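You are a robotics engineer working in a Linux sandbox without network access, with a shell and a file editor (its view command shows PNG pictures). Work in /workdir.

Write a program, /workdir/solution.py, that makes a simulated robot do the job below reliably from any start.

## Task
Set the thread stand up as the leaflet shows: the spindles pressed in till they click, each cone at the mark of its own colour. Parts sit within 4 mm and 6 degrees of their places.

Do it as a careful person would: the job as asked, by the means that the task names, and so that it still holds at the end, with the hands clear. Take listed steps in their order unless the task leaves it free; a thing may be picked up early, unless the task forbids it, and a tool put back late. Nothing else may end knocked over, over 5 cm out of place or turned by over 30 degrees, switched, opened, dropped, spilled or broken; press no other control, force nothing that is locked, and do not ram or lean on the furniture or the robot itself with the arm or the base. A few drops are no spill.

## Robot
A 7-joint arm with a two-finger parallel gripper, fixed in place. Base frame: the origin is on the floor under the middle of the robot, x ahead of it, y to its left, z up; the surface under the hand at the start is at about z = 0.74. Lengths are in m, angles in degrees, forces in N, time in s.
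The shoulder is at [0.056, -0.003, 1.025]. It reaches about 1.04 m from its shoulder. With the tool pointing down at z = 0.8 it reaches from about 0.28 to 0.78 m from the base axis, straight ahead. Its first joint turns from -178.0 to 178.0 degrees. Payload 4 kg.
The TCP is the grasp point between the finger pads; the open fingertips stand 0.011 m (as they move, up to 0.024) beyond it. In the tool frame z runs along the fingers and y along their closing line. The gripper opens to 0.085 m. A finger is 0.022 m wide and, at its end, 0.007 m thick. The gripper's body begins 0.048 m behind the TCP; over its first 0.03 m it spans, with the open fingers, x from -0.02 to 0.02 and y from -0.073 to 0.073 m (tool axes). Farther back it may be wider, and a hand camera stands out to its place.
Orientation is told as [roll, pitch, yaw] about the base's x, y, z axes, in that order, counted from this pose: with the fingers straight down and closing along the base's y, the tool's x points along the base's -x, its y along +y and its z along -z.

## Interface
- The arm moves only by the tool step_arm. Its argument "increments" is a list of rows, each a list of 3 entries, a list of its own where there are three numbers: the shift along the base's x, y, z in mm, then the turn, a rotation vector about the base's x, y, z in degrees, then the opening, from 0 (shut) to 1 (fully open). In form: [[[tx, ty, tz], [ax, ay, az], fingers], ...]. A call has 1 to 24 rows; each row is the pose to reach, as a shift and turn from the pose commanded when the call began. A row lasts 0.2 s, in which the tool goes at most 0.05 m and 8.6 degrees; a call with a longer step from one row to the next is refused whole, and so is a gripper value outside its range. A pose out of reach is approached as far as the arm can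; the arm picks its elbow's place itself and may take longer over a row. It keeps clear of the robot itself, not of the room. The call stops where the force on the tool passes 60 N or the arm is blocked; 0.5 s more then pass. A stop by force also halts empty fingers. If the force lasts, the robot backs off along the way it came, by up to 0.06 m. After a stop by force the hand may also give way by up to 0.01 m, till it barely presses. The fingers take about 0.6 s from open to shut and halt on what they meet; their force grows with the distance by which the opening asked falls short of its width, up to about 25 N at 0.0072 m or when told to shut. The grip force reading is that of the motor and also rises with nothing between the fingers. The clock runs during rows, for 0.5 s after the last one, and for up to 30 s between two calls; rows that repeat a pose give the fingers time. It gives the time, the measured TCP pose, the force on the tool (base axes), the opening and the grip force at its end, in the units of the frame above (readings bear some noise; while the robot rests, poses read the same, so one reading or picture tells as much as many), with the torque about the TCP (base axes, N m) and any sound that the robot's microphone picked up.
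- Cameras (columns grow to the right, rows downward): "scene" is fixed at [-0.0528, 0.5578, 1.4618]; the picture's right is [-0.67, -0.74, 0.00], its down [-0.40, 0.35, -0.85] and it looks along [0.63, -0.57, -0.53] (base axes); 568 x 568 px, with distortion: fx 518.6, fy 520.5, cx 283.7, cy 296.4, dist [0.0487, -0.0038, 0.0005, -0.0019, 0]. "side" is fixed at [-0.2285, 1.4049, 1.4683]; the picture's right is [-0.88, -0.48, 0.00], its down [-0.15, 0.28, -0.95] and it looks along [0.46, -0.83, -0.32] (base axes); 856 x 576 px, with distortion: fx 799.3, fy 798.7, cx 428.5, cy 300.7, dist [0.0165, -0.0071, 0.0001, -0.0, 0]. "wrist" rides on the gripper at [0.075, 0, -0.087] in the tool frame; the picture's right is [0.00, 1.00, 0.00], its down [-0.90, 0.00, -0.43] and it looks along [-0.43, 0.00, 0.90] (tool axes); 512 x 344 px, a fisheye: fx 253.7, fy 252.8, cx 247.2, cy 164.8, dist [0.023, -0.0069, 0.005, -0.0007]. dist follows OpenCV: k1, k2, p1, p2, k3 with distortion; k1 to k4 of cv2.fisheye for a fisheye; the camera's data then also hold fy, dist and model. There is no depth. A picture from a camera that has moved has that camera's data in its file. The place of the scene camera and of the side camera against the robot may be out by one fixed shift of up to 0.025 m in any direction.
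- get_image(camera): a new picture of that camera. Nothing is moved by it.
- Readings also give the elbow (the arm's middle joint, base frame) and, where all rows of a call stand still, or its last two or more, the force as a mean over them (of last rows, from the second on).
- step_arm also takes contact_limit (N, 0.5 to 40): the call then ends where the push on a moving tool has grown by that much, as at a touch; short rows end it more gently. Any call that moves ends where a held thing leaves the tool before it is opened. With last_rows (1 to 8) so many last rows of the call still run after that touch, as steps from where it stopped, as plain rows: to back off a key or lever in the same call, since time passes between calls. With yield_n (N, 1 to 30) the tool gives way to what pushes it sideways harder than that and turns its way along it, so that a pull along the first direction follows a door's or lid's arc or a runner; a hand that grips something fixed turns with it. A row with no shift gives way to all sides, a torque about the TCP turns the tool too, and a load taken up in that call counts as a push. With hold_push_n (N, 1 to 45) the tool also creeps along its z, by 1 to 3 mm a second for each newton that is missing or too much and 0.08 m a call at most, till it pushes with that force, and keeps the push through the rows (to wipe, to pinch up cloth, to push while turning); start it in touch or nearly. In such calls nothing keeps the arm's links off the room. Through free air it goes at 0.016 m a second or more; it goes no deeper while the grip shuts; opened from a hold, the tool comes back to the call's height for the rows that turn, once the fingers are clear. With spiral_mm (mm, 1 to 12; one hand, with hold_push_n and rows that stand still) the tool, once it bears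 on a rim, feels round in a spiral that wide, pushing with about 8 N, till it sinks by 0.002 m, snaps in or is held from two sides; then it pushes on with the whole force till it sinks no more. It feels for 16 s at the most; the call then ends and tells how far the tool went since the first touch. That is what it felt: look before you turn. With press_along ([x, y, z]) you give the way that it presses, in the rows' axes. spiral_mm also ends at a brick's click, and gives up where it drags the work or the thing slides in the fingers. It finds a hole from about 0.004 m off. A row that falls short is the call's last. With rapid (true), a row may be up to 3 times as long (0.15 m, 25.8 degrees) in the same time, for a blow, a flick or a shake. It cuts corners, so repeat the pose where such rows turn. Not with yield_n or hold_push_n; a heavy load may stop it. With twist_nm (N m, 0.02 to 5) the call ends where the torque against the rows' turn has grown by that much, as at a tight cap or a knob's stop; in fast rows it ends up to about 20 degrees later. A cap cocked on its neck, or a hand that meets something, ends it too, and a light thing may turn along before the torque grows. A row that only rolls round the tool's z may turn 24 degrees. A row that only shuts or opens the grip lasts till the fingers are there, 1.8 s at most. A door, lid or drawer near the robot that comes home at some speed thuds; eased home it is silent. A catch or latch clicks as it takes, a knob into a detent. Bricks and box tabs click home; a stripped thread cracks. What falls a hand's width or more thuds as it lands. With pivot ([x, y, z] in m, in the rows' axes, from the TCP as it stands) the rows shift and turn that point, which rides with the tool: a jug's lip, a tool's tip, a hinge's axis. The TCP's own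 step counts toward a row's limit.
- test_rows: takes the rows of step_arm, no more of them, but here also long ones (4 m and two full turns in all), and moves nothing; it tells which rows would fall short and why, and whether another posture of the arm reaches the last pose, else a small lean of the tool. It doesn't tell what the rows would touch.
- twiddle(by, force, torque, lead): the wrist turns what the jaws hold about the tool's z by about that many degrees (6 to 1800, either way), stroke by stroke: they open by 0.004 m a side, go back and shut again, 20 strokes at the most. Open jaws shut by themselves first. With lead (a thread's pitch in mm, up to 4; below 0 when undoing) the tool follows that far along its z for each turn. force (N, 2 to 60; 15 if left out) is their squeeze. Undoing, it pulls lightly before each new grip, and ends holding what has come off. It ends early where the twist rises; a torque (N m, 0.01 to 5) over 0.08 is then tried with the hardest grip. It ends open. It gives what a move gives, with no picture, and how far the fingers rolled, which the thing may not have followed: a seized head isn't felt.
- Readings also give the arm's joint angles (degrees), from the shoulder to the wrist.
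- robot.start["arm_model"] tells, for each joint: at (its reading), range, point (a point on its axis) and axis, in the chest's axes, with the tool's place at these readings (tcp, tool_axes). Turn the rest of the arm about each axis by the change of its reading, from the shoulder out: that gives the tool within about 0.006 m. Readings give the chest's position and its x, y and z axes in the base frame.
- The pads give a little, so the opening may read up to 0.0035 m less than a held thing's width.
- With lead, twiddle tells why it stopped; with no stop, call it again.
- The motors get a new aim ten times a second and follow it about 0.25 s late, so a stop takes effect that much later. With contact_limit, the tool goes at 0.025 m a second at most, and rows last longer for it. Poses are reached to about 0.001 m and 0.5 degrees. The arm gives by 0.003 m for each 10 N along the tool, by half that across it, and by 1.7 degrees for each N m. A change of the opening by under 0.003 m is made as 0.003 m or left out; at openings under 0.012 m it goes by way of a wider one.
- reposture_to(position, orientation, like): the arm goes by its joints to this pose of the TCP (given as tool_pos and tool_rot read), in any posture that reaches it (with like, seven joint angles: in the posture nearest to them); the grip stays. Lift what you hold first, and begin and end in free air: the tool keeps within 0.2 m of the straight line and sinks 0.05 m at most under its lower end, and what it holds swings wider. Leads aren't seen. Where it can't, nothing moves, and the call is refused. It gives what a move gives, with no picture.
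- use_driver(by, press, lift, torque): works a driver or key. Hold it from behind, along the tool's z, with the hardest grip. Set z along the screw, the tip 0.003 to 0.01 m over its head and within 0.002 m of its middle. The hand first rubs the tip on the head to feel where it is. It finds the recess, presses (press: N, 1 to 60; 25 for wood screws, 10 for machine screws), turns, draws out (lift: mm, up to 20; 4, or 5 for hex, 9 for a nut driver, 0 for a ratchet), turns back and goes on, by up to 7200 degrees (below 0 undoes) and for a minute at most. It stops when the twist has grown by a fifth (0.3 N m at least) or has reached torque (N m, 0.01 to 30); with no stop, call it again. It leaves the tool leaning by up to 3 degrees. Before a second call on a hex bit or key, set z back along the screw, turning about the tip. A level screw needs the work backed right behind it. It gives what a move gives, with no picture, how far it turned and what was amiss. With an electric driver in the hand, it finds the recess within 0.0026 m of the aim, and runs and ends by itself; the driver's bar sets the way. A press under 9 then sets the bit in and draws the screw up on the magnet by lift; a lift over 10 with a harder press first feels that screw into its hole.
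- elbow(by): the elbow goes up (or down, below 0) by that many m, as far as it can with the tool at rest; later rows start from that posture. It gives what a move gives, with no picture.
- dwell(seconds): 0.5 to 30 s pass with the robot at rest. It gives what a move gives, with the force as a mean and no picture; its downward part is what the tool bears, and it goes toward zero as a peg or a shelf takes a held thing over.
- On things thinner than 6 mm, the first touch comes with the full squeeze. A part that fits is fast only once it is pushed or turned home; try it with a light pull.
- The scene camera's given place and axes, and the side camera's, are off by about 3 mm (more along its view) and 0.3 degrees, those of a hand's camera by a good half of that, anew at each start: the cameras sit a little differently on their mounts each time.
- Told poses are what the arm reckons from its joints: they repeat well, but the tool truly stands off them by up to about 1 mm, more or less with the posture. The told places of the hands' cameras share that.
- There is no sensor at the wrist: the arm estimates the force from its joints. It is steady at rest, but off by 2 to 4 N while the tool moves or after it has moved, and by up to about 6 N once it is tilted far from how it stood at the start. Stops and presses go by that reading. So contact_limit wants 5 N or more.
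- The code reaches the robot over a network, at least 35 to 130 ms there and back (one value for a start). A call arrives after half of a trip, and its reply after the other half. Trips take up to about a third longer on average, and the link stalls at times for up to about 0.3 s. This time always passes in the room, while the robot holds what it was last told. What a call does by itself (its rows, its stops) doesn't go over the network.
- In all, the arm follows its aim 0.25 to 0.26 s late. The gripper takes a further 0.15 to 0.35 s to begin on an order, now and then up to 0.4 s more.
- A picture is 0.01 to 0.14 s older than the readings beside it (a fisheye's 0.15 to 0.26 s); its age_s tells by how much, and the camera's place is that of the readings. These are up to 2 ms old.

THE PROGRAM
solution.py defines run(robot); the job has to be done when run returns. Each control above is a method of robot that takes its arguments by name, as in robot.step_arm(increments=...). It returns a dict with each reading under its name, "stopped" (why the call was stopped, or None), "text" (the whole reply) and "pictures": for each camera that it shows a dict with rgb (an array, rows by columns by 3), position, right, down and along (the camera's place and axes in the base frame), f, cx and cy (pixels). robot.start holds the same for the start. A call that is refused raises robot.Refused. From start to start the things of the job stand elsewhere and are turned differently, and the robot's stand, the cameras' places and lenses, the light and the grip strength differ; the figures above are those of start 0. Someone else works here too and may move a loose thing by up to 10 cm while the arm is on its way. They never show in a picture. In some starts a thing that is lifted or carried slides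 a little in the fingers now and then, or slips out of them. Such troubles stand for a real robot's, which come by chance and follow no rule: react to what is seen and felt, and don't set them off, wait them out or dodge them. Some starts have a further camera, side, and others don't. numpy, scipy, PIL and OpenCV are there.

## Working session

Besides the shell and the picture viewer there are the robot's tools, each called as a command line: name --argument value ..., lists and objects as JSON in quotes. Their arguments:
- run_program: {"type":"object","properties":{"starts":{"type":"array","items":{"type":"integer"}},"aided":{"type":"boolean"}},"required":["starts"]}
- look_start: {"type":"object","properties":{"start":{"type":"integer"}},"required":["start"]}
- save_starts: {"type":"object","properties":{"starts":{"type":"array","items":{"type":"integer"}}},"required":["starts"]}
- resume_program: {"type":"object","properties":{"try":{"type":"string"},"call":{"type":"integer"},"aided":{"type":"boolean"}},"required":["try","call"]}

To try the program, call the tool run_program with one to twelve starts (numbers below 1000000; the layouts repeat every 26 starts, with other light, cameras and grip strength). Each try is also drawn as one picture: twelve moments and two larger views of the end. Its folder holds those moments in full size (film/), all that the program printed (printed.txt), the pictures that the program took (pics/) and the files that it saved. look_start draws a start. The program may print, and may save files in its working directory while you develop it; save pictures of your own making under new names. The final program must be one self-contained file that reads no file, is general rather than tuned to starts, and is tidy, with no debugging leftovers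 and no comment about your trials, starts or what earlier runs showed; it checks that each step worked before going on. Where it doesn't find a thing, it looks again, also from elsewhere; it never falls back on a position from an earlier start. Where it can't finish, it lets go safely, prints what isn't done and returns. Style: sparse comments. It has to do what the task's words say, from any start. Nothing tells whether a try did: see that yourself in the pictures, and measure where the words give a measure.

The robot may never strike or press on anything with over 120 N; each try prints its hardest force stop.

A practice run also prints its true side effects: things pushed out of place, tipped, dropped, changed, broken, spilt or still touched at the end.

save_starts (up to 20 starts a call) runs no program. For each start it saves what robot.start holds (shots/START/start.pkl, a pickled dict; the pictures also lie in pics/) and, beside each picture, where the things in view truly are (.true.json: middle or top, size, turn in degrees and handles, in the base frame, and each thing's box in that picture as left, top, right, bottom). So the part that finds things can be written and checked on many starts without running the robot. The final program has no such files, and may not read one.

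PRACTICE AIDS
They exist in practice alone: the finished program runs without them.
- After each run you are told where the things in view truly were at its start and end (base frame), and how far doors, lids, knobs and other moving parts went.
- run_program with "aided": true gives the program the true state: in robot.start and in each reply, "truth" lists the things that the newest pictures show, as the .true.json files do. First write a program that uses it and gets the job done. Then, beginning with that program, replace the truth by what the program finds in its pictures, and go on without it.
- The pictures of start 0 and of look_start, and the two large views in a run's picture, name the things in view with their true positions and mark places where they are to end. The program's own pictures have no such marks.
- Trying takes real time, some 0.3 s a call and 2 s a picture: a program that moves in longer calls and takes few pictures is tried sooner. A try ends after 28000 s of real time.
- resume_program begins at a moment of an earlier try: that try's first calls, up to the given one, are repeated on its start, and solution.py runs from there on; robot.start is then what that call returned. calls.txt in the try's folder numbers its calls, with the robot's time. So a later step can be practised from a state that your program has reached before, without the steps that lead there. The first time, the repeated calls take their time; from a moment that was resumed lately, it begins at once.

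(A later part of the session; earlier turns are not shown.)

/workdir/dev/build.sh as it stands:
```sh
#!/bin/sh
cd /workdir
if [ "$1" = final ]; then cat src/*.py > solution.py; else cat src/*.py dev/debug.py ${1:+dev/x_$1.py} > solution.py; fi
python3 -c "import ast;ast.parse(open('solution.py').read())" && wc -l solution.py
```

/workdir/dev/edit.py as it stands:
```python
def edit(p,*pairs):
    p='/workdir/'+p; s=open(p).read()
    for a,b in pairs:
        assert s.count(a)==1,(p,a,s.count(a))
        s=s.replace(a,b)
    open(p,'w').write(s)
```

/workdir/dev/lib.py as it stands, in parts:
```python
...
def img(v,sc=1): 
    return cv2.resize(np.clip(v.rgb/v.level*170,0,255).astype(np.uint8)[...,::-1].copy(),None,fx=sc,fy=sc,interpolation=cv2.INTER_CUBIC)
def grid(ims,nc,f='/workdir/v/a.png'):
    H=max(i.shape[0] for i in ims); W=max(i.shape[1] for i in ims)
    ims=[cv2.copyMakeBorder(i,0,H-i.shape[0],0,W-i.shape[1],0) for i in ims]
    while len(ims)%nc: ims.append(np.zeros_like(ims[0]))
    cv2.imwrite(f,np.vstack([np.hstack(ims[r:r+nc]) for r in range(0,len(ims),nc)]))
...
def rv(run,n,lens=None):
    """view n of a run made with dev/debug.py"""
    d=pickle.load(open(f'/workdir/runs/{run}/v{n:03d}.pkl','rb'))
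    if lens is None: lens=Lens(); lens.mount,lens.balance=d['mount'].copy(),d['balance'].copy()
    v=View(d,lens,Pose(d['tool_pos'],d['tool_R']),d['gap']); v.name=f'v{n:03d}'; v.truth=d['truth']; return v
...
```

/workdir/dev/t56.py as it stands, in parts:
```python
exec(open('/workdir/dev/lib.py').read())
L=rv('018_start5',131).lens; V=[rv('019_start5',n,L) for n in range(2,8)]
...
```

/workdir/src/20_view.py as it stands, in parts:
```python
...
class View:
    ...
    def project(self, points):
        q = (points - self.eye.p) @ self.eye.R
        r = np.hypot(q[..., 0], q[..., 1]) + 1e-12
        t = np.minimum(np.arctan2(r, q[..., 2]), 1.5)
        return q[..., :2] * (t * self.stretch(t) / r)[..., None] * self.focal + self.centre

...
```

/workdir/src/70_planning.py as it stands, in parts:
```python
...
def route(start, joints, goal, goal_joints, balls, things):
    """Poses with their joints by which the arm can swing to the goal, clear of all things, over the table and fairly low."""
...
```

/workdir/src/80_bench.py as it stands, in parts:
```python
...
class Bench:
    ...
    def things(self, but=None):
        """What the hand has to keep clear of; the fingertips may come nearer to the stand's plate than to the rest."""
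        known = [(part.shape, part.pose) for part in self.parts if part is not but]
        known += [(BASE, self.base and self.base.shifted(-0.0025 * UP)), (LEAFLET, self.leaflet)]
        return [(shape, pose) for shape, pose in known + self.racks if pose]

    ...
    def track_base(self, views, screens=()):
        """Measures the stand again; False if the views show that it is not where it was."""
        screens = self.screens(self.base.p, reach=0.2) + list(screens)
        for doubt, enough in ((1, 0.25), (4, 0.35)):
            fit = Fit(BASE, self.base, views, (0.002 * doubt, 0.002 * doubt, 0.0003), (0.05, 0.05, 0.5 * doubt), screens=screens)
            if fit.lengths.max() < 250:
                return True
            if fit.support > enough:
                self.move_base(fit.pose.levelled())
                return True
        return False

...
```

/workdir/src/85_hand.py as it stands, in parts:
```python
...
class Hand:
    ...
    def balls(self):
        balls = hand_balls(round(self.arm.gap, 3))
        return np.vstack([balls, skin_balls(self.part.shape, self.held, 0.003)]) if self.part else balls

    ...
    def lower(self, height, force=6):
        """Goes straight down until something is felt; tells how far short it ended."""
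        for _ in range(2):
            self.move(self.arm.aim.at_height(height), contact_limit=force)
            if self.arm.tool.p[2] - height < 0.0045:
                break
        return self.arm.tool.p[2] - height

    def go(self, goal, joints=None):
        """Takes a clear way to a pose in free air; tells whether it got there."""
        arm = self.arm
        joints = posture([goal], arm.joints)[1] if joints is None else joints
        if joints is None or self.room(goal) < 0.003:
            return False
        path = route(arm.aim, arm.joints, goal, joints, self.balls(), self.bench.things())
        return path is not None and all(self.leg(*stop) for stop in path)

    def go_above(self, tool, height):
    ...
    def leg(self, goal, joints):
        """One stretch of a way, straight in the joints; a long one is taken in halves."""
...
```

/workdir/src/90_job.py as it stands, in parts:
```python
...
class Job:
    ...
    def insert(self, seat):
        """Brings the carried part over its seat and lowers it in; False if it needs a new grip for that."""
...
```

```bash
cd /workdir && cat > /tmp/e.py <<'EOF'
import sys; sys.path.insert(0,'dev')
from edit import edit
edit('src/85_hand.py',("""        path = route(arm.aim, arm.joints, goal, joints, self.balls(), self.bench.things())
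        return path is not None and all(self.leg(*stop) for stop in path)
""","""        for _ in range(2):
            path = route(arm.aim, arm.joints, goal, joints, self.balls(), self.bench.things())
            if path and all(self.leg(*stop) for stop in path):
                return True
            if not path or arm.stopped:
                break
        return False
"""))
edit('src/80_bench.py',("if fit.lengths.max() < 250:","if fit.lengths.max(initial=0) < 250:"))
EOF
python3 /tmp/e.py && dev/build.sh && python3 -m pyflakes --version 2>&1 | head -1; python3 - <<'EOF'
import ast,re,glob,collections
src=''.join(open(f).read() for f in sorted(glob.glob('/workdir/src/*.py')))
t=ast.parse(src); names=set()
for n in ast.walk(t):
    if isinstance(n,(ast.FunctionDef,ast.ClassDef)): names.add(n.name)
    if isinstance(n,ast.Name) and isinstance(n.ctx,ast.Store): names.add(n.id)
    if isinstance(n,ast.Attribute) and isinstance(n.ctx,ast.Store): names.add(n.attr)
    if isinstance(n,ast.arg): names.add(n.arg)
words=collections.Counter(re.findall(r'\w+',src))
print([n for n in names if words[n]<2])
print(max(len(l) for l in src.split('\n')), sum(len(l)>130 for l in src.split('\n')))
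EOF
```

```text
1812 solution.py
python3.13: No module named pyflakes
['__matmul__']
139 6
```

run_program --starts '[132,133,134,135,137,140,142,144,147,148,152,153]'

```text
start 132: the program ran to its end; ended at 742 s after 511 calls; force stops 0; side effects: none; picture: runs/024_start132/film.png
truly, at the start (base frame, m): guide mast middle [0.646, -0.39, 0.871], turned -81.0 degrees; thread guide middle [0.568, -0.463, 0.758], turned -81.0 degrees; felt pad middle [0.547, 0.319, 0.758], turned -102.0 degrees; cone holder middle [0.594, 0.433, 0.762], turned -147.0 degrees; teal thread cone middle [0.716, 0.202, 0.8], turned -102.0 degrees; felt pad middle [0.53, 0.241, 0.758], turned -102.0 degrees; cone holder middle [0.531, 0.439, 0.762], turned 170.0 degrees; pink thread cone middle [0.699, 0.123, 0.8], turned -102.0 degrees; felt pad middle [0.514, 0.163, 0.758], turned -102.0 degrees; cone holder middle [0.562, 0.165, 0.768], turned -98.0 degrees; yellow thread cone middle [0.764, 0.265, 0.8], turned 116.0 degrees; spool spindle middle [0.486, -0.406, 0.793], turned -81.0 degrees; spool spindle middle [0.497, -0.475, 0.793], turned -81.0 degrees; spool spindle middle [0.509, -0.544, 0.793], turned -81.0 degrees
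truly, at the end (base frame, m): guide mast middle [0.671, -0.1, 0.885], turned -90.0 degrees; thread guide middle [0.64, -0.1, 1.003], turned -90.0 degrees; felt pad middle [0.613, -0.001, 0.763], turned -151.0 degrees; cone holder middle [0.614, -0.099, 0.788], turned -147.0 degrees; teal thread cone middle [0.614, 0.002, 0.82], turned -112.0 degrees; felt pad middle [0.613, -0.1, 0.763], turned -171.0 degrees; cone holder middle [0.614, 0.001, 0.788], turned 119.0 degrees; pink thread cone middle [0.614, -0.1, 0.82], turned -123.0 degrees; felt pad middle [0.614, -0.2, 0.763], turned -129.0 degrees; cone holder middle [0.614, -0.199, 0.788], turned -129.0 degrees; yellow thread cone middle [0.613, -0.2, 0.82], turned 76.0 degrees; spool spindle middle [0.614, 0.0, 0.793], turned -31.0 degrees; spool spindle middle [0.614, -0.1, 0.793], turned -51.0 degrees; spool spindle middle [0.614, -0.2, 0.793], turned -42.0 degrees; thread stand base middle [0.628, -0.1, 0.763], turned -90.0 degrees
Trying again: the pink cone slipped from the fingers.
The thread stand is set up.
t 741.6 pics 154 cpu 144 {'search': 2, 'press': 1}

start 133: the program ran to its end; ended at 692 s after 439 calls; force stops 0; side effects: none; picture: runs/024_start133/film.png
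truly, at the start (base frame, m): guide mast middle [0.664, -0.391, 0.871], turned -82.0 degrees; thread guide middle [0.585, -0.464, 0.758], turned -82.0 degrees; felt pad middle [0.547, 0.319, 0.758], turned -102.0 degrees; cone holder middle [0.664, 0.4, 0.762], turned -88.0 degrees; teal thread cone middle [0.716, 0.202, 0.8], turned -102.0 degrees; felt pad middle [0.53, 0.241, 0.758], turned -102.0 degrees; cone holder middle [0.601, 0.25, 0.768], turned -14.0 degrees; pink thread cone middle [0.617, 0.162, 0.8], turned -16.0 degrees; felt pad middle [0.514, 0.163, 0.758], turned -102.0 degrees; cone holder middle [0.513, 0.082, 0.762], turned 153.0 degrees; yellow thread cone middle [0.739, 0.275, 0.8], turned 128.0 degrees; spool spindle middle [0.504, -0.405, 0.793], turned -82.0 degrees; spool spindle middle [0.514, -0.474, 0.793], turned -82.0 degrees; spool spindle middle [0.524, -0.543, 0.793], turned -82.0 degrees; spindle tray middle [0.613, -0.46, 0.76], turned -82.0 degrees
truly, at the end (base frame, m): guide mast middle [0.671, -0.1, 0.885], turned -90.0 degrees; thread guide middle [0.64, -0.1, 1.002], turned -90.0 degrees; felt pad middle [0.614, -0.101, 0.763], turned -172.0 degrees; cone holder middle [0.615, 0.0, 0.788], turned -127.0 degrees; teal thread cone middle [0.615, -0.001, 0.82], turned -102.0 degrees; felt pad middle [0.614, -0.201, 0.763], turned -156.0 degrees; cone holder middle [0.614, -0.101, 0.788], turned -64.0 degrees; pink thread cone middle [0.615, -0.1, 0.82], turned -46.0 degrees; felt pad middle [0.614, -0.001, 0.763], turned -149.0 degrees; cone holder middle [0.614, -0.201, 0.788], turned 113.0 degrees; yellow thread cone middle [0.614, -0.201, 0.82], turned 88.0 degrees; spool spindle middle [0.614, 0.0, 0.793], turned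 -31.0 degrees; spool spindle middle [0.614, -0.1, 0.793], turned -51.0 degrees; spool spindle middle [0.614, -0.2, 0.793], turned -52.0 degrees; thread stand base middle [0.628, -0.1, 0.763], turned -90.0 degrees
Trying again: the pad slipped from the fingers.
The thread stand is set up.
t 692.3 pics 142 cpu 148 {'press': 1, 'search': 1}

start 134: the program ran to its end; ended at 700 s after 455 calls; force stops 0; side effects: none; picture: runs/024_start134/film.png
truly, at the start (base frame, m): guide mast middle [0.652, -0.271, 0.871], turned -87.0 degrees; thread guide middle [0.567, -0.335, 0.758], turned -87.0 degrees; felt pad middle [0.547, 0.419, 0.758], turned -102.0 degrees; cone holder middle [0.625, 0.386, 0.768], turned -120.0 degrees; teal thread cone middle [0.703, 0.28, 0.8], turned -105.0 degrees; felt pad middle [0.53, 0.341, 0.758], turned -102.0 degrees; cone holder middle [0.618, 0.467, 0.762], turned -87.0 degrees; pink thread cone middle [0.7, 0.223, 0.8], turned -102.0 degrees; felt pad middle [0.514, 0.263, 0.758], turned -102.0 degrees; cone holder middle [0.418, 0.209, 0.762], turned 68.0 degrees; yellow thread cone middle [0.733, 0.38, 0.8], turned -102.0 degrees; spool spindle middle [0.492, -0.269, 0.793], turned -87.0 degrees; spool spindle middle [0.495, -0.339, 0.793], turned -87.0 degrees; spool spindle middle [0.498, -0.409, 0.793], turned -87.0 degrees; cone tray middle [0.633, 0.319, 0.752], turned -102.0 degrees; thread stand base middle [0.628, 0.0, 0.763], turned -90.0 degrees
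truly, at the end (base frame, m): guide mast middle [0.671, 0.0, 0.885], turned 0.0 degrees; thread guide middle [0.639, 0.0, 1.003], turned -90.0 degrees; felt pad middle [0.613, 0.1, 0.763], turned -139.0 degrees; cone holder middle [0.614, 0.0, 0.788], turned -159.0 degrees; teal thread cone middle [0.613, 0.1, 0.82], turned -114.0 degrees; felt pad middle [0.613, 0.0, 0.763], turned -145.0 degrees; cone holder middle [0.612, 0.1, 0.788], turned -115.0 degrees; pink thread cone middle [0.614, 0.0, 0.82], turned -142.0 degrees; felt pad middle [0.613, -0.1, 0.763], turned -155.0 degrees; cone holder middle [0.614, -0.1, 0.788], turned -1.0 degrees; yellow thread cone middle [0.614, -0.1, 0.82], turned -142.0 degrees; spool spindle middle [0.613, 0.1, 0.793], turned -37.0 degrees; spool spindle middle [0.613, 0.0, 0.793], turned -57.0 degrees; spool spindle middle [0.614, -0.1, 0.793], turned -57.0 degrees; thread stand base middle [0.627, 0.0, 0.763], turned -90.0 degrees
The thread stand is set up.
t 700.4 pics 141 cpu 151 {'spiral': 1}

start 135: the program ran to its end; ended at 657 s after 430 calls; force stops 0; side effects: none; picture: runs/024_start135/film.png
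truly, at the start (base frame, m): guide mast middle [0.677, -0.403, 0.871], turned -89.0 degrees; thread guide middle [0.59, -0.464, 0.758], turned -89.0 degrees; felt pad middle [0.547, 0.319, 0.758], turned -102.0 degrees; cone holder middle [0.637, 0.324, 0.768], turned -111.0 degrees; teal thread cone middle [0.61, 0.171, 0.8], turned 160.0 degrees; felt pad middle [0.53, 0.241, 0.758], turned -102.0 degrees; cone holder middle [0.608, 0.411, 0.762], turned -87.0 degrees; pink thread cone middle [0.705, 0.115, 0.8], turned -141.0 degrees; felt pad middle [0.514, 0.163, 0.758], turned -102.0 degrees; cone holder middle [0.502, 0.086, 0.762], turned 26.0 degrees; yellow thread cone middle [0.77, 0.26, 0.8], turned 34.0 degrees; spool spindle middle [0.517, -0.395, 0.793], turned -89.0 degrees; spool spindle middle [0.518, -0.465, 0.793], turned -89.0 degrees; spool spindle middle [0.519, -0.535, 0.793], turned -89.0 degrees; cone tray middle [0.633, 0.219, 0.752], turned -102.0 degrees; thread stand base middle [0.628, -0.1, 0.763], turned -90.0 degrees
truly, at the end (base frame, m): guide mast middle [0.671, -0.1, 0.885], turned -90.0 degrees; thread guide middle [0.64, -0.1, 1.003], turned -90.0 degrees; felt pad middle [0.614, 0.0, 0.763], turned 24.0 degrees; cone holder middle [0.614, -0.101, 0.788], turned -152.0 degrees; teal thread cone middle [0.614, 0.0, 0.82], turned 161.0 degrees; felt pad middle [0.613, -0.1, 0.763], turned -124.0 degrees; cone holder middle [0.614, -0.001, 0.788], turned -127.0 degrees; pink thread cone middle [0.614, -0.1, 0.82], turned -171.0 degrees; felt pad middle [0.614, -0.2, 0.763], turned -151.0 degrees; cone holder middle [0.614, -0.201, 0.788], turned -25.0 degrees; yellow thread cone middle [0.614, -0.2, 0.82], turned -6.0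 degrees; spool spindle middle [0.614, 0.0, 0.793], turned -40.0 degrees; spool spindle middle [0.614, -0.1, 0.793], turned -51.0 degrees; spool spindle middle [0.614, -0.2, 0.793], turned -60.0 degrees; thread stand base middle [0.628, -0.1, 0.763], turned -90.0 degrees
The thread stand is set up.
t 657.0 pics 135 cpu 130 {'press': 1, 'spiral': 1}

start 137: the program ran to its end; ended at 621 s after 422 calls; force stops 0; side effects: none; picture: runs/024_start137/film.png
truly, at the start (base frame, m): guide mast middle [0.661, -0.356, 0.871], turned -81.0 degrees; thread guide middle [0.583, -0.429, 0.758], turned -81.0 degrees; felt pad middle [0.547, 0.319, 0.758], turned -102.0 degrees; cone holder middle [0.627, 0.274, 0.768], turned -66.0 degrees; teal thread cone middle [0.716, 0.202, 0.8], turned -102.0 degrees; felt pad middle [0.53, 0.241, 0.758], turned -102.0 degrees; cone holder middle [0.611, 0.395, 0.762], turned 92.0 degrees; pink thread cone middle [0.614, 0.125, 0.8], turned 6.0 degrees; felt pad middle [0.514, 0.163, 0.758], turned -102.0 degrees; cone holder middle [0.495, 0.01, 0.762], turned 44.0 degrees; yellow thread cone middle [0.733, 0.28, 0.8], turned -102.0 degrees; spool spindle middle [0.501, -0.371, 0.793], turned -81.0 degrees; spool spindle middle [0.512, -0.44, 0.793], turned -81.0 degrees; spool spindle middle [0.522, -0.509, 0.793], turned -81.0 degrees; thread stand base middle [0.628, -0.1, 0.763], turned -90.0 degrees; cone tray middle [0.633, 0.219, 0.752], turned -102.0 degrees
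truly, at the end (base frame, m): guide mast middle [0.671, -0.1, 0.885], turned -90.0 degrees; thread guide middle [0.64, -0.1, 1.003], turned -90.0 degrees; felt pad middle [0.614, 0.0, 0.763], turned -121.0 degrees; cone holder middle [0.614, -0.1, 0.788], turned -105.0 degrees; teal thread cone middle [0.614, 0.0, 0.82], turned -102.0 degrees; felt pad middle [0.614, -0.1, 0.763], turned -141.0 degrees; cone holder middle [0.614, 0.0, 0.788], turned 54.0 degrees; pink thread cone middle [0.614, -0.1, 0.82], turned -24.0 degrees; felt pad middle [0.614, -0.2, 0.763], turned -153.0 degrees; cone holder middle [0.613, -0.201, 0.788], turned -5.0 degrees; yellow thread cone middle [0.614, -0.2, 0.82], turned -142.0 degrees; spool spindle middle [0.614, 0.0, 0.793], turned -32.0 degrees; spool spindle middle [0.614, -0.1, 0.793], turned -51.0 degrees; spool spindle middle [0.614, -0.2, 0.793], turned -51.0 degrees; thread stand base middle [0.628, -0.1, 0.763], turned -90.0 degrees
The thread stand is set up.
t 620.5 pics 135 cpu 140 {'press': 1}

start 140: the program ran to its end; ended at 647 s after 437 calls; force stops 0; side effects: none; picture: runs/024_start140/film.png
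truly, at the start (base frame, m): guide mast middle [0.645, -0.365, 0.871], turned -77.0 degrees; thread guide middle [0.573, -0.443, 0.758], turned -77.0 degrees; felt pad middle [0.547, 0.319, 0.758], turned -102.0 degrees; cone holder middle [0.61, 0.433, 0.762], turned 83.0 degrees; teal thread cone middle [0.716, 0.202, 0.8], turned -102.0 degrees; felt pad middle [0.53, 0.241, 0.758], turned -102.0 degrees; cone holder middle [0.676, 0.269, 0.768], turned 136.0 degrees; pink thread cone middle [0.699, 0.123, 0.8], turned -102.0 degrees; felt pad middle [0.514, 0.163, 0.758], turned -102.0 degrees; cone holder middle [0.475, -0.038, 0.762], turned -96.0 degrees; yellow thread cone middle [0.733, 0.28, 0.8], turned -102.0 degrees; spool spindle middle [0.487, -0.392, 0.793], turned -77.0 degrees; spool spindle middle [0.503, -0.46, 0.793], turned -77.0 degrees; spool spindle middle [0.519, -0.528, 0.793], turned -77.0 degrees; thread stand base middle [0.628, -0.1, 0.763], turned -90.0 degrees
truly, at the end (base frame, m): guide mast middle [0.671, -0.1, 0.885], turned -90.0 degrees; thread guide middle [0.64, -0.1, 1.003], turned -90.0 degrees; felt pad middle [0.614, 0.0, 0.763], turned -132.0 degrees; cone holder middle [0.615, 0.0, 0.788], turned 44.0 degrees; teal thread cone middle [0.614, 0.0, 0.82], turned -101.0 degrees; felt pad middle [0.613, -0.1, 0.763], turned -152.0 degrees; cone holder middle [0.614, -0.101, 0.788], turned 158.0 degrees; pink thread cone middle [0.614, -0.101, 0.82], turned -131.0 degrees; felt pad middle [0.613, -0.2, 0.763], turned -152.0 degrees; cone holder middle [0.614, -0.2, 0.788], turned -115.0 degrees; yellow thread cone middle [0.615, -0.2, 0.82], turned -142.0 degrees; spool spindle middle [0.614, 0.0, 0.793], turned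 -37.0 degrees; spool spindle middle [0.614, -0.1, 0.793], turned -47.0 degrees; spool spindle middle [0.614, -0.2, 0.793], turned -52.0 degrees; thread stand base middle [0.628, -0.1, 0.763], turned -90.0 degrees
The thread stand is set up.
t 646.7 pics 137 cpu 135 {'press': 2, 'spiral': 1}

start 142: the program ran to its end; ended at 666 s after 428 calls; force stops 0; side effects: none; picture: runs/024_start142/film.png
truly, at the start (base frame, m): guide mast middle [0.679, -0.347, 0.871], turned -78.0 degrees; thread guide middle [0.606, -0.424, 0.758], turned -78.0 degrees; felt pad middle [0.547, 0.32, 0.758], turned -102.0 degrees; cone holder middle [0.654, 0.273, 0.768], turned -26.0 degrees; teal thread cone middle [0.613, 0.163, 0.8], turned 71.0 degrees; felt pad middle [0.53, 0.242, 0.758], turned -102.0 degrees; cone holder middle [0.606, 0.437, 0.762], turned 155.0 degrees; pink thread cone middle [0.699, 0.123, 0.8], turned -102.0 degrees; felt pad middle [0.513, 0.163, 0.758], turned -102.0 degrees; cone holder middle [0.515, 0.076, 0.762], turned -161.0 degrees; yellow thread cone middle [0.714, 0.242, 0.769], turned 100.0 degrees; spool spindle middle [0.521, -0.37, 0.793], turned -78.0 degrees; spool spindle middle [0.535, -0.439, 0.793], turned -78.0 degrees; spool spindle middle [0.55, -0.507, 0.793], turned -78.0 degrees; thread stand base middle [0.628, -0.1, 0.763], turned -90.0 degrees; spindle tray middle [0.633, -0.418, 0.76], turned -78.0 degrees
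truly, at the end (base frame, m): guide mast middle [0.671, -0.1, 0.885], turned -90.0 degrees; thread guide middle [0.64, -0.1, 1.003], turned -90.0 degrees; felt pad middle [0.614, 0.0, 0.763], turned -146.0 degrees; cone holder middle [0.614, -0.1, 0.788], turned -146.0 degrees; teal thread cone middle [0.614, -0.001, 0.82], turned 71.0 degrees; felt pad middle [0.613, -0.1, 0.763], turned -127.0 degrees; cone holder middle [0.615, 0.0, 0.788], turned 116.0 degrees; pink thread cone middle [0.614, -0.1, 0.82], turned -122.0 degrees; felt pad middle [0.614, -0.2, 0.763], turned -151.0 degrees; cone holder middle [0.614, -0.201, 0.788], turned -2.0 degrees; yellow thread cone middle [0.614, -0.201, 0.82], turned -98.0 degrees; spool spindle middle [0.614, 0.0, 0.793], turned -38.0 degrees; spool spindle middle [0.614, -0.1, 0.793], turned -48.0 degrees; spool spindle middle [0.614, -0.2, 0.793], turned -48.0 degrees; thread stand base middle [0.628, -0.1, 0.763], turned -90.0 degrees
The thread stand is set up.
t 666.2 pics 135 cpu 144 {'press': 1}

start 144: the program ran to its end; ended at 748 s after 488 calls; force stops 0; side effects: none; picture: runs/024_start144/film.png
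truly, at the start (base frame, m): guide mast middle [0.675, -0.28, 0.871], turned -82.0 degrees; thread guide middle [0.596, -0.352, 0.758], turned -82.0 degrees; felt pad middle [0.547, 0.419, 0.758], turned -101.0 degrees; cone holder middle [0.63, 0.501, 0.762], turned 28.0 degrees; teal thread cone middle [0.716, 0.302, 0.8], turned -102.0 degrees; felt pad middle [0.53, 0.341, 0.758], turned -102.0 degrees; cone holder middle [0.643, 0.339, 0.768], turned 32.0 degrees; pink thread cone middle [0.753, 0.103, 0.762], turned -34.0 degrees; felt pad middle [0.514, 0.263, 0.758], turned -102.0 degrees; cone holder middle [0.504, 0.063, 0.762], turned -75.0 degrees; yellow thread cone middle [0.733, 0.38, 0.8], turned -102.0 degrees; spool spindle middle [0.515, -0.293, 0.793], turned -82.0 degrees; spool spindle middle [0.525, -0.362, 0.793], turned -82.0 degrees; spool spindle middle [0.536, -0.432, 0.793], turned -82.0 degrees; thread stand base middle [0.628, 0.0, 0.763], turned -90.0 degrees; spindle tray middle [0.624, -0.348, 0.76], turned -82.0 degrees
truly, at the end (base frame, m): guide mast middle [0.671, 0.0, 0.885], turned 0.0 degrees; thread guide middle [0.64, 0.0, 1.003], turned -90.0 degrees; felt pad middle [0.614, 0.1, 0.763], turned -133.0 degrees; cone holder middle [0.614, -0.001, 0.788], turned -27.0 degrees; teal thread cone middle [0.614, 0.1, 0.82], turned -132.0 degrees; felt pad middle [0.614, 0.0, 0.763], turned -145.0 degrees; cone holder middle [0.614, 0.099, 0.788], turned 33.0 degrees; pink thread cone middle [0.612, -0.001, 0.82], turned 163.0 degrees; felt pad middle [0.614, -0.101, 0.763], turned -157.0 degrees; cone holder middle [0.614, -0.101, 0.788], turned -115.0 degrees; yellow thread cone middle [0.613, -0.1, 0.82], turned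 -132.0 degrees; spool spindle middle [0.614, 0.1, 0.793], turned -37.0 degrees; spool spindle middle [0.614, 0.0, 0.793], turned -54.0 degrees; spool spindle middle [0.614, -0.1, 0.793], turned -51.0 degrees; thread stand base middle [0.628, 0.0, 0.763], turned -90.0 degrees
Trying again: the holder is not where it was seen.
Trying again: the teal cone slipped from the fingers.
The thread stand is set up.
t 748.3 pics 158 cpu 172 {'search': 3, 'press': 2}

start 147: the program ran to its end; ended at 767 s after 498 calls; force stops 0; side effects: none; picture: runs/024_start147/film.png
truly, at the start (base frame, m): guide mast middle [0.659, -0.372, 0.871], turned -86.0 degrees; thread guide middle [0.575, -0.437, 0.758], turned -86.0 degrees; felt pad middle [0.547, 0.319, 0.758], turned -102.0 degrees; cone holder middle [0.66, 0.256, 0.768], turned -88.0 degrees; teal thread cone middle [0.688, 0.173, 0.8], turned 175.0 degrees; felt pad middle [0.53, 0.241, 0.758], turned -102.0 degrees; cone holder middle [0.701, 0.353, 0.762], turned 141.0 degrees; pink thread cone middle [0.745, 0.153, 0.769], turned -32.0 degrees; felt pad middle [0.514, 0.163, 0.758], turned -102.0 degrees; cone holder middle [0.481, 0.086, 0.762], turned 108.0 degrees; yellow thread cone middle [0.733, 0.28, 0.8], turned -102.0 degrees; spool spindle middle [0.499, -0.372, 0.793], turned -86.0 degrees; spool spindle middle [0.503, -0.442, 0.793], turned -86.0 degrees; spool spindle middle [0.507, -0.511, 0.793], turned -86.0 degrees; cone tray middle [0.633, 0.219, 0.752], turned -102.0 degrees; yellow napkin middle [0.545, 0.588, 0.754], its own corners [[0.605, 0.679, 0.752], [0.556, 0.624, 0.741], [0.474, 0.478, 0.742], [0.518, 0.653, 0.741]], 29% lying open
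truly, at the end (base frame, m): guide mast middle [0.671, -0.1, 0.885], turned -90.0 degrees; thread guide middle [0.64, -0.1, 1.003], turned -90.0 degrees; felt pad middle [0.614, 0.0, 0.763], turned -146.0 degrees; cone holder middle [0.615, -0.1, 0.788], turned -66.0 degrees; teal thread cone middle [0.615, 0.0, 0.82], turned 155.0 degrees; felt pad middle [0.614, -0.1, 0.763], turned -155.0 degrees; cone holder middle [0.614, 0.0, 0.788], turned 170.0 degrees; pink thread cone middle [0.616, -0.1, 0.82], turned 0.0 degrees; felt pad middle [0.614, -0.2, 0.763], turned -152.0 degrees; cone holder middle [0.614, -0.2, 0.788], turned 58.0 degrees; yellow thread cone middle [0.613, -0.201, 0.82], turned -142.0 degrees; spool spindle middle [0.614, 0.0, 0.793], turned -36.0 degrees; spool spindle middle [0.614, -0.1, 0.793], turned -60.0 degrees; spool spindle middle [0.614, -0.2, 0.793], turned -56.0 degrees; thread stand base middle [0.628, -0.1, 0.763], turned -90.0 degrees
Trying again: the pink cone cannot be gripped where it is.
The thread stand is set up.
t 767.3 pics 151 cpu 163 {'spiral': 1, 'press': 1, 'search': 1, 'park': 1}

start 148: the program ran to its end; ended at 1301 s after 680 calls; force stops 0; side effects: none; picture: runs/024_start148/film.png
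truly, at the start (base frame, m): guide mast middle [0.666, -0.415, 0.871], turned -77.0 degrees; thread guide middle [0.593, -0.493, 0.758], turned -77.0 degrees; felt pad middle [0.547, 0.27, 0.758], turned -102.0 degrees; cone holder middle [0.571, 0.369, 0.762], turned 135.0 degrees; teal thread cone middle [0.717, 0.152, 0.8], turned -100.0 degrees; felt pad middle [0.53, 0.191, 0.758], turned -102.0 degrees; cone holder middle [0.677, 0.335, 0.762], turned 31.0 degrees; pink thread cone middle [0.741, 0.1, 0.769], turned 152.0 degrees; felt pad middle [0.514, 0.113, 0.758], turned -102.0 degrees; cone holder middle [0.368, 0.076, 0.762], turned 140.0 degrees; yellow thread cone middle [0.733, 0.23, 0.8], turned -102.0 degrees; spool spindle middle [0.508, -0.441, 0.793], turned -77.0 degrees; spool spindle middle [0.524, -0.509, 0.793], turned -77.0 degrees; spool spindle middle [0.539, -0.577, 0.793], turned -77.0 degrees
truly, at the end (base frame, m): guide mast middle [0.666, -0.414, 0.871], turned -77.0 degrees; thread guide middle [0.593, -0.492, 0.758], turned -77.0 degrees; felt pad middle [0.614, -0.05, 0.763], turned -132.0 degrees; cone holder middle [0.63, 0.013, 0.766], turned 116.0 degrees; teal thread cone middle [0.717, 0.152, 0.8], turned -100.0 degrees; felt pad middle [0.614, -0.15, 0.763], turned -147.0 degrees; cone holder middle [0.615, -0.15, 0.788], turned -9.0 degrees; pink thread cone middle [0.741, 0.1, 0.769], turned 152.0 degrees; felt pad middle [0.614, -0.25, 0.763], turned -151.0 degrees; cone holder middle [0.615, -0.25, 0.788], turned 50.0 degrees; yellow thread cone middle [0.733, 0.23, 0.8], turned -102.0 degrees; spool spindle middle [0.614, -0.05, 0.793], turned -37.0 degrees; spool spindle middle [0.614, -0.15, 0.793], turned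 -47.0 degrees; spool spindle middle [0.614, -0.25, 0.793], turned -49.0 degrees; cone tray middle [0.633, 0.17, 0.752], turned -102.0 degrees; yellow napkin middle [0.544, 0.538, 0.754], its own corners [[0.605, 0.629, 0.752], [0.556, 0.574, 0.741], [0.474, 0.429, 0.742], [0.518, 0.603, 0.741]], 29% lying open
Trying again: the pad slipped from the fingers.
Trying again: the holder slipped from the fingers.
Trying again: the holder is not where it was seen.
Trying again: the holder cannot be gripped where it is.
Trying again: the holder is not where it was seen.
Trying again: the holder is not where it was seen.
 File "solution.py", line 1408, in look_over
    views.append(self.hand.look())
                 ~~~~~~~~~~~~~~^^
  File "solution.py", line 1270, in look
    view = self.arm.look()
  File "solution.py", line 1753, in new
    r=old(self,*a,**k)
  File "solution.py", line 800, in look
    return View(self.robot.get_image(camera="wrist")["pictures"]["wrist"], self.lens, self.tool, self.gap)
                ~~~~~~~~~~~~~~~~~~~~^^^^^^^^^^^^^^^^
  File "solution.py", line 1763, in call
    if _D.clock>_D.cap: raise KeyboardInterrupt
                        ^^^^^^^^^^^^^^^^^^^^^^^
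KeyboardInterrupt

t 1300.8 pics 264 cpu 415 {'search': 7, 'spiral': 1}

start 152: the program ran to its end; ended at 754 s after 491 calls; force stops 0; side effects: none; picture: runs/024_start152/film.png
truly, at the start (base frame, m): guide mast middle [0.658, -0.396, 0.871], turned -85.0 degrees; thread guide middle [0.576, -0.465, 0.758], turned -85.0 degrees; felt pad middle [0.547, 0.319, 0.758], turned -102.0 degrees; cone holder middle [0.576, 0.428, 0.762], turned 65.0 degrees; teal thread cone middle [0.716, 0.202, 0.8], turned -102.0 degrees; felt pad middle [0.53, 0.241, 0.758], turned -102.0 degrees; cone holder middle [0.634, 0.249, 0.768], turned 98.0 degrees; pink thread cone middle [0.699, 0.123, 0.8], turned -102.0 degrees; felt pad middle [0.514, 0.163, 0.758], turned -102.0 degrees; cone holder middle [0.47, 0.092, 0.762], turned -115.0 degrees; yellow thread cone middle [0.735, 0.274, 0.8], turned 143.0 degrees; spool spindle middle [0.498, -0.402, 0.793], turned -85.0 degrees; spool spindle middle [0.505, -0.471, 0.793], turned -85.0 degrees; spool spindle middle [0.512, -0.541, 0.793], turned -85.0 degrees; cone tray middle [0.633, 0.219, 0.752], turned -102.0 degrees
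truly, at the end (base frame, m): guide mast middle [0.671, -0.1, 0.885], turned -90.0 degrees; thread guide middle [0.64, -0.1, 1.003], turned -90.0 degrees; felt pad middle [0.614, 0.0, 0.763], turned -172.0 degrees; cone holder middle [0.615, 0.0, 0.788], turned 23.0 degrees; teal thread cone middle [0.615, 0.0, 0.82], turned -102.0 degrees; felt pad middle [0.614, -0.101, 0.763], turned -142.0 degrees; cone holder middle [0.615, -0.1, 0.788], turned 68.0 degrees; pink thread cone middle [0.615, -0.1, 0.82], turned -131.0 degrees; felt pad middle [0.614, -0.201, 0.763], turned -141.0 degrees; cone holder middle [0.615, -0.2, 0.788], turned -176.0 degrees; yellow thread cone middle [0.614, -0.201, 0.82], turned 103.0 degrees; spool spindle middle [0.614, -0.2, 0.793], turned -80.0 degrees; spool spindle middle [0.614, 0.0, 0.793], turned -33.0 degrees; spool spindle middle [0.614, -0.1, 0.793], turned -44.0 degrees; thread stand base middle [0.628, -0.1, 0.763], turned -90.0 degrees
Trying again: the spindle slipped from the fingers.
Trying again: the pad slipped from the fingers.
The thread stand is set up.
t 753.9 pics 157 cpu 157 {'search': 2, 'park': 1, 'spiral': 1}

start 153: the program ran to its end; ended at 615 s after 410 calls; force stops 0; side effects: none; picture: runs/024_start153/film.png
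truly, at the start (base frame, m): guide mast middle [0.67, -0.41, 0.871], turned -78.0 degrees; thread guide middle [0.597, -0.487, 0.758], turned -78.0 degrees; felt pad middle [0.547, 0.269, 0.758], turned -102.0 degrees; cone holder middle [0.625, 0.239, 0.768], turned 157.0 degrees; teal thread cone middle [0.716, 0.152, 0.8], turned -102.0 degrees; felt pad middle [0.53, 0.191, 0.758], turned -102.0 degrees; cone holder middle [0.635, 0.373, 0.762], turned 31.0 degrees; pink thread cone middle [0.699, 0.073, 0.8], turned -102.0 degrees; felt pad middle [0.514, 0.113, 0.758], turned -102.0 degrees; cone holder middle [0.481, 0.058, 0.762], turned -50.0 degrees; yellow thread cone middle [0.752, 0.222, 0.8], turned -130.0 degrees; spool spindle middle [0.512, -0.434, 0.793], turned -78.0 degrees; spool spindle middle [0.526, -0.502, 0.793], turned -78.0 degrees; spool spindle middle [0.541, -0.571, 0.793], turned -78.0 degrees; thread stand base middle [0.628, -0.15, 0.763], turned -90.0 degrees
truly, at the end (base frame, m): guide mast middle [0.671, -0.15, 0.885], turned -90.0 degrees; thread guide middle [0.64, -0.15, 1.003], turned -90.0 degrees; felt pad middle [0.614, -0.051, 0.763], turned -130.0 degrees; cone holder middle [0.614, -0.151, 0.788], turned 119.0 degrees; teal thread cone middle [0.614, -0.051, 0.82], turned -102.0 degrees; felt pad middle [0.615, -0.15, 0.763], turned -135.0 degrees; cone holder middle [0.614, -0.051, 0.788], turned -9.0 degrees; pink thread cone middle [0.614, -0.151, 0.82], turned -123.0 degrees; felt pad middle [0.613, -0.25, 0.763], turned -162.0 degrees; cone holder middle [0.613, -0.25, 0.788], turned -110.0 degrees; yellow thread cone middle [0.614, -0.25, 0.82], turned -170.0 degrees; spool spindle middle [0.614, -0.05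, 0.793], turned -39.0 degrees; spool spindle middle [0.614, -0.15, 0.793], turned -48.0 degrees; spool spindle middle [0.614, -0.25, 0.793], turned -57.0 degrees; thread stand base middle [0.628, -0.15, 0.763], turned -90.0 degrees
The thread stand is set up.
t 614.4 pics 135 cpu 133 {'press': 1}
```

```bash
cd /workdir; awk '/holder slipped/{f=1} f' runs/024_start148/log.txt | grep -vE "^      #|load True|base True" | awk '/pic v/{printf "%s ", $2; next} {print}' | cut -c1-230 | head -90; grep -B8 "holder slipped" runs/024_start148/log.txt | cut -c1-170
```

```text
!! SETBACK the holder slipped from the fingers call 324
== search holder call 325
v114 v115 v116   detect holder None
v117 v118 v119 v120 v121 v122   detect holder at 631.7,12.7,765.2 tilt 94.2 head -65
== mount holder ('holder', 2) try 2 t 610.0 call 344
 plan holder lean 80 h 0.028 at 631.7,12.7,765.2 tilt 94.2 head -65
v123 v124   track holder proof 0.12 by 0.09,0.22 len 187,238 at 632.2,14.0,768.2 tilt 101.8 head -80 LOST
!! SETBACK the holder is not where it was seen call 353
== search holder call 354
v125 v126 v127   detect holder None
v128 v129 v130 v131 v132 v133   detect holder None
v134 v135 v136   detect holder None
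v137 v138 v139   detect holder None
v140 v141 v142   detect holder None
v143 v144 v145   detect holder None
v146 v147 v148   detect holder None
v149 v150 v151   detect holder None
  go failed 266.0,-37.4,942.8 room 50
  go failed 223.0,-64.0,921.9 room 50
  go failed 186.0,-86.9,888.5 room 50
v152 v153   go failed 241.6,80.1,942.8 room 50
  go failed 198.5,53.5,921.9 room 50
  go failed 161.5,30.6,888.5 room 50
v154   detect holder at 643.1,-164.0,771.6 tilt 0.0
== mount holder ('holder', 2) try 3 t 774.0 call 420
!! SETBACK the holder cannot be gripped where it is call 421
== search holder call 422
v155 v156 v157   detect holder None
v158 v159 v160 v161 v162 v163   detect holder None
v164 v165 v166   detect holder None
v167 v168 v169   detect holder None
v170   go failed 680.0,-350.0,950.0 room -9
v171 v172   detect holder None
v173 v174 v175   detect holder None
v176 v177 v178   detect holder at 645.3,27.3,754.2 tilt 97.8 head 5
== mount holder ('holder', 2) try 4 t 881.5 call 474
 plan holder lean 95 h 0.028 at 645.3,27.3,754.2 tilt 97.8 head 5
v179 v180   track holder proof 0.07 by 0.08,0.07 len 213,227 at 643.3,26.4,753.5 tilt 95.2 head -7 LOST
!! SETBACK the holder is not where it was seen call 482
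== search holder call 483
v181 v182 v183   detect holder None
v184 v185 v186 v187 v188 v189   detect holder None
v190 v191 v192   detect holder None
v193 v194 v195   detect holder None
v196 v197 v198   detect holder None
v199 v200 v201   detect holder None
v202 v203 v204   detect holder None
v205 v206 v207   detect holder None
  go failed 266.0,-37.4,942.8 room 50
  go failed 223.0,-64.0,921.9 room 50
  go failed 186.0,-86.9,888.5 room 50
v208 v209   go failed 241.6,80.1,942.8 room 50
  go failed 198.5,53.5,921.9 room 50
  go failed 161.5,30.6,888.5 room 50
v210   detect holder None
v211   go failed 680.0,-350.0,950.0 room -9
v212 v213   detect holder None
v214 v215   go failed 278.6,-87.8,942.8 room 50
  go failed 229.1,-77.3,921.9 room 50
  go failed 186.6,-68.2,888.5 room 50
v216   detect holder None
v217 v218       REFUSED reposture_to it found no way there; nothing moved
      REFUSED reposture_to it found no way there; nothing moved
      REFUSED reposture_to it found no way there; nothing moved
  go failed 234.8,241.8,942.8 room 50
  go failed 214.3,195.5,921.9 room 50
  go failed 196.7,155.7,888.5 room 50
v219   detect holder None
v220 v221 v222   detect holder None
v223   go failed 680.0,450.0,950.0 room 50
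v224 v225   detect holder None
v226 v227 v228   detect holder None
v229 v230 v231   detect holder at 646.2,-138.8,771.7 tilt 0.0
== mount holder ('holder', 2) try 5 t 1144.1 call 604
 plan holder lean -15 h 0.028 at 646.2,-138.8,771.7 tilt 0.0
v232 v233   track holder proof 0.01 by 0.01,0.01 len 125,189 at 646.0,-140.2,773.6 tilt 0.0 LOST
!! SETBACK the holder is not where it was seen call 613
== search holder call 614
v234 v235 v236   detect holder None
v237 v238 v239 v240 v241 v242   detect holder None
v243 v244 v245   detect holder None
v246 v247 v248   detect holder None
v249 v250 v251   detect holder None
v252   go failed 680.0,-350.0,950.0 room -9
v253 v254   detect holder None
v255 v256 v257   detect holder None
v258 v259 v260   detect holder None
v261 v262   go failed 278.6,-87.8,942.8 room 50
  go failed 229.1,-77.3,921.9 room 50
  go failed 186.6,-68.2,888.5 room 50
    pic v112 #319
  load True sup 0.76 foot moved 0.4,-0.1,0.0 at 571.2,369.2,813.1 tilt 0.3 foot 571.2,369.1,790.6
      #320 t579 step 569.7,367.1,869.7 r 0,-15,60 F -0,0,0 gap 27.5    
      #321 t581 repo 626.4,2.7,900.7 r 0,-15,26 F -2,-2,-0 gap 0.0  {'heard': 'thud'} the held thing left the tool; the commanded pose is now the measured o dq 6
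      #322 t582 step 626.3,8.2,899.9 r 0,-15,26 F -1,-0,1 gap 0.0    
    pic v113 #323
  load False sup 0.76 foot moved 0.4,-0.1,0.0 at 628.7,9.4,882.8 tilt 0.2 foot 628.7,9.4,860.3
      #324 t584 step 626.3,8.2,899.9 r 0,-15,26 F -1,-0,1 gap 48.3    
!! SETBACK the holder slipped from the fingers call 324
```

```bash
cd /workdir && cat > dev/t60.py <<'EOF'
exec(open('/workdir/dev/lib.py').read())
run='024_start148'; ims=[]
for n in (114,115,116,120,123,124,125,126,127):
    v=rv(run,n); c=v.project(np.array([0.63,0.013,0.766])); sc=3; im=img(v,sc)
    x=int(np.clip(c[0]*sc-210,0,im.shape[1]-420)); y=int(np.clip(c[1]*sc-160,0,im.shape[0]-320)); im=im[y:y+320,x:x+420].copy()
    cv2.putText(im,v.name,(3,14),0,0.5,(0,0,255),1); ims.append(im)
grid(ims,3)
EOF
python3 dev/t60.py
```

```text
(no output)
```

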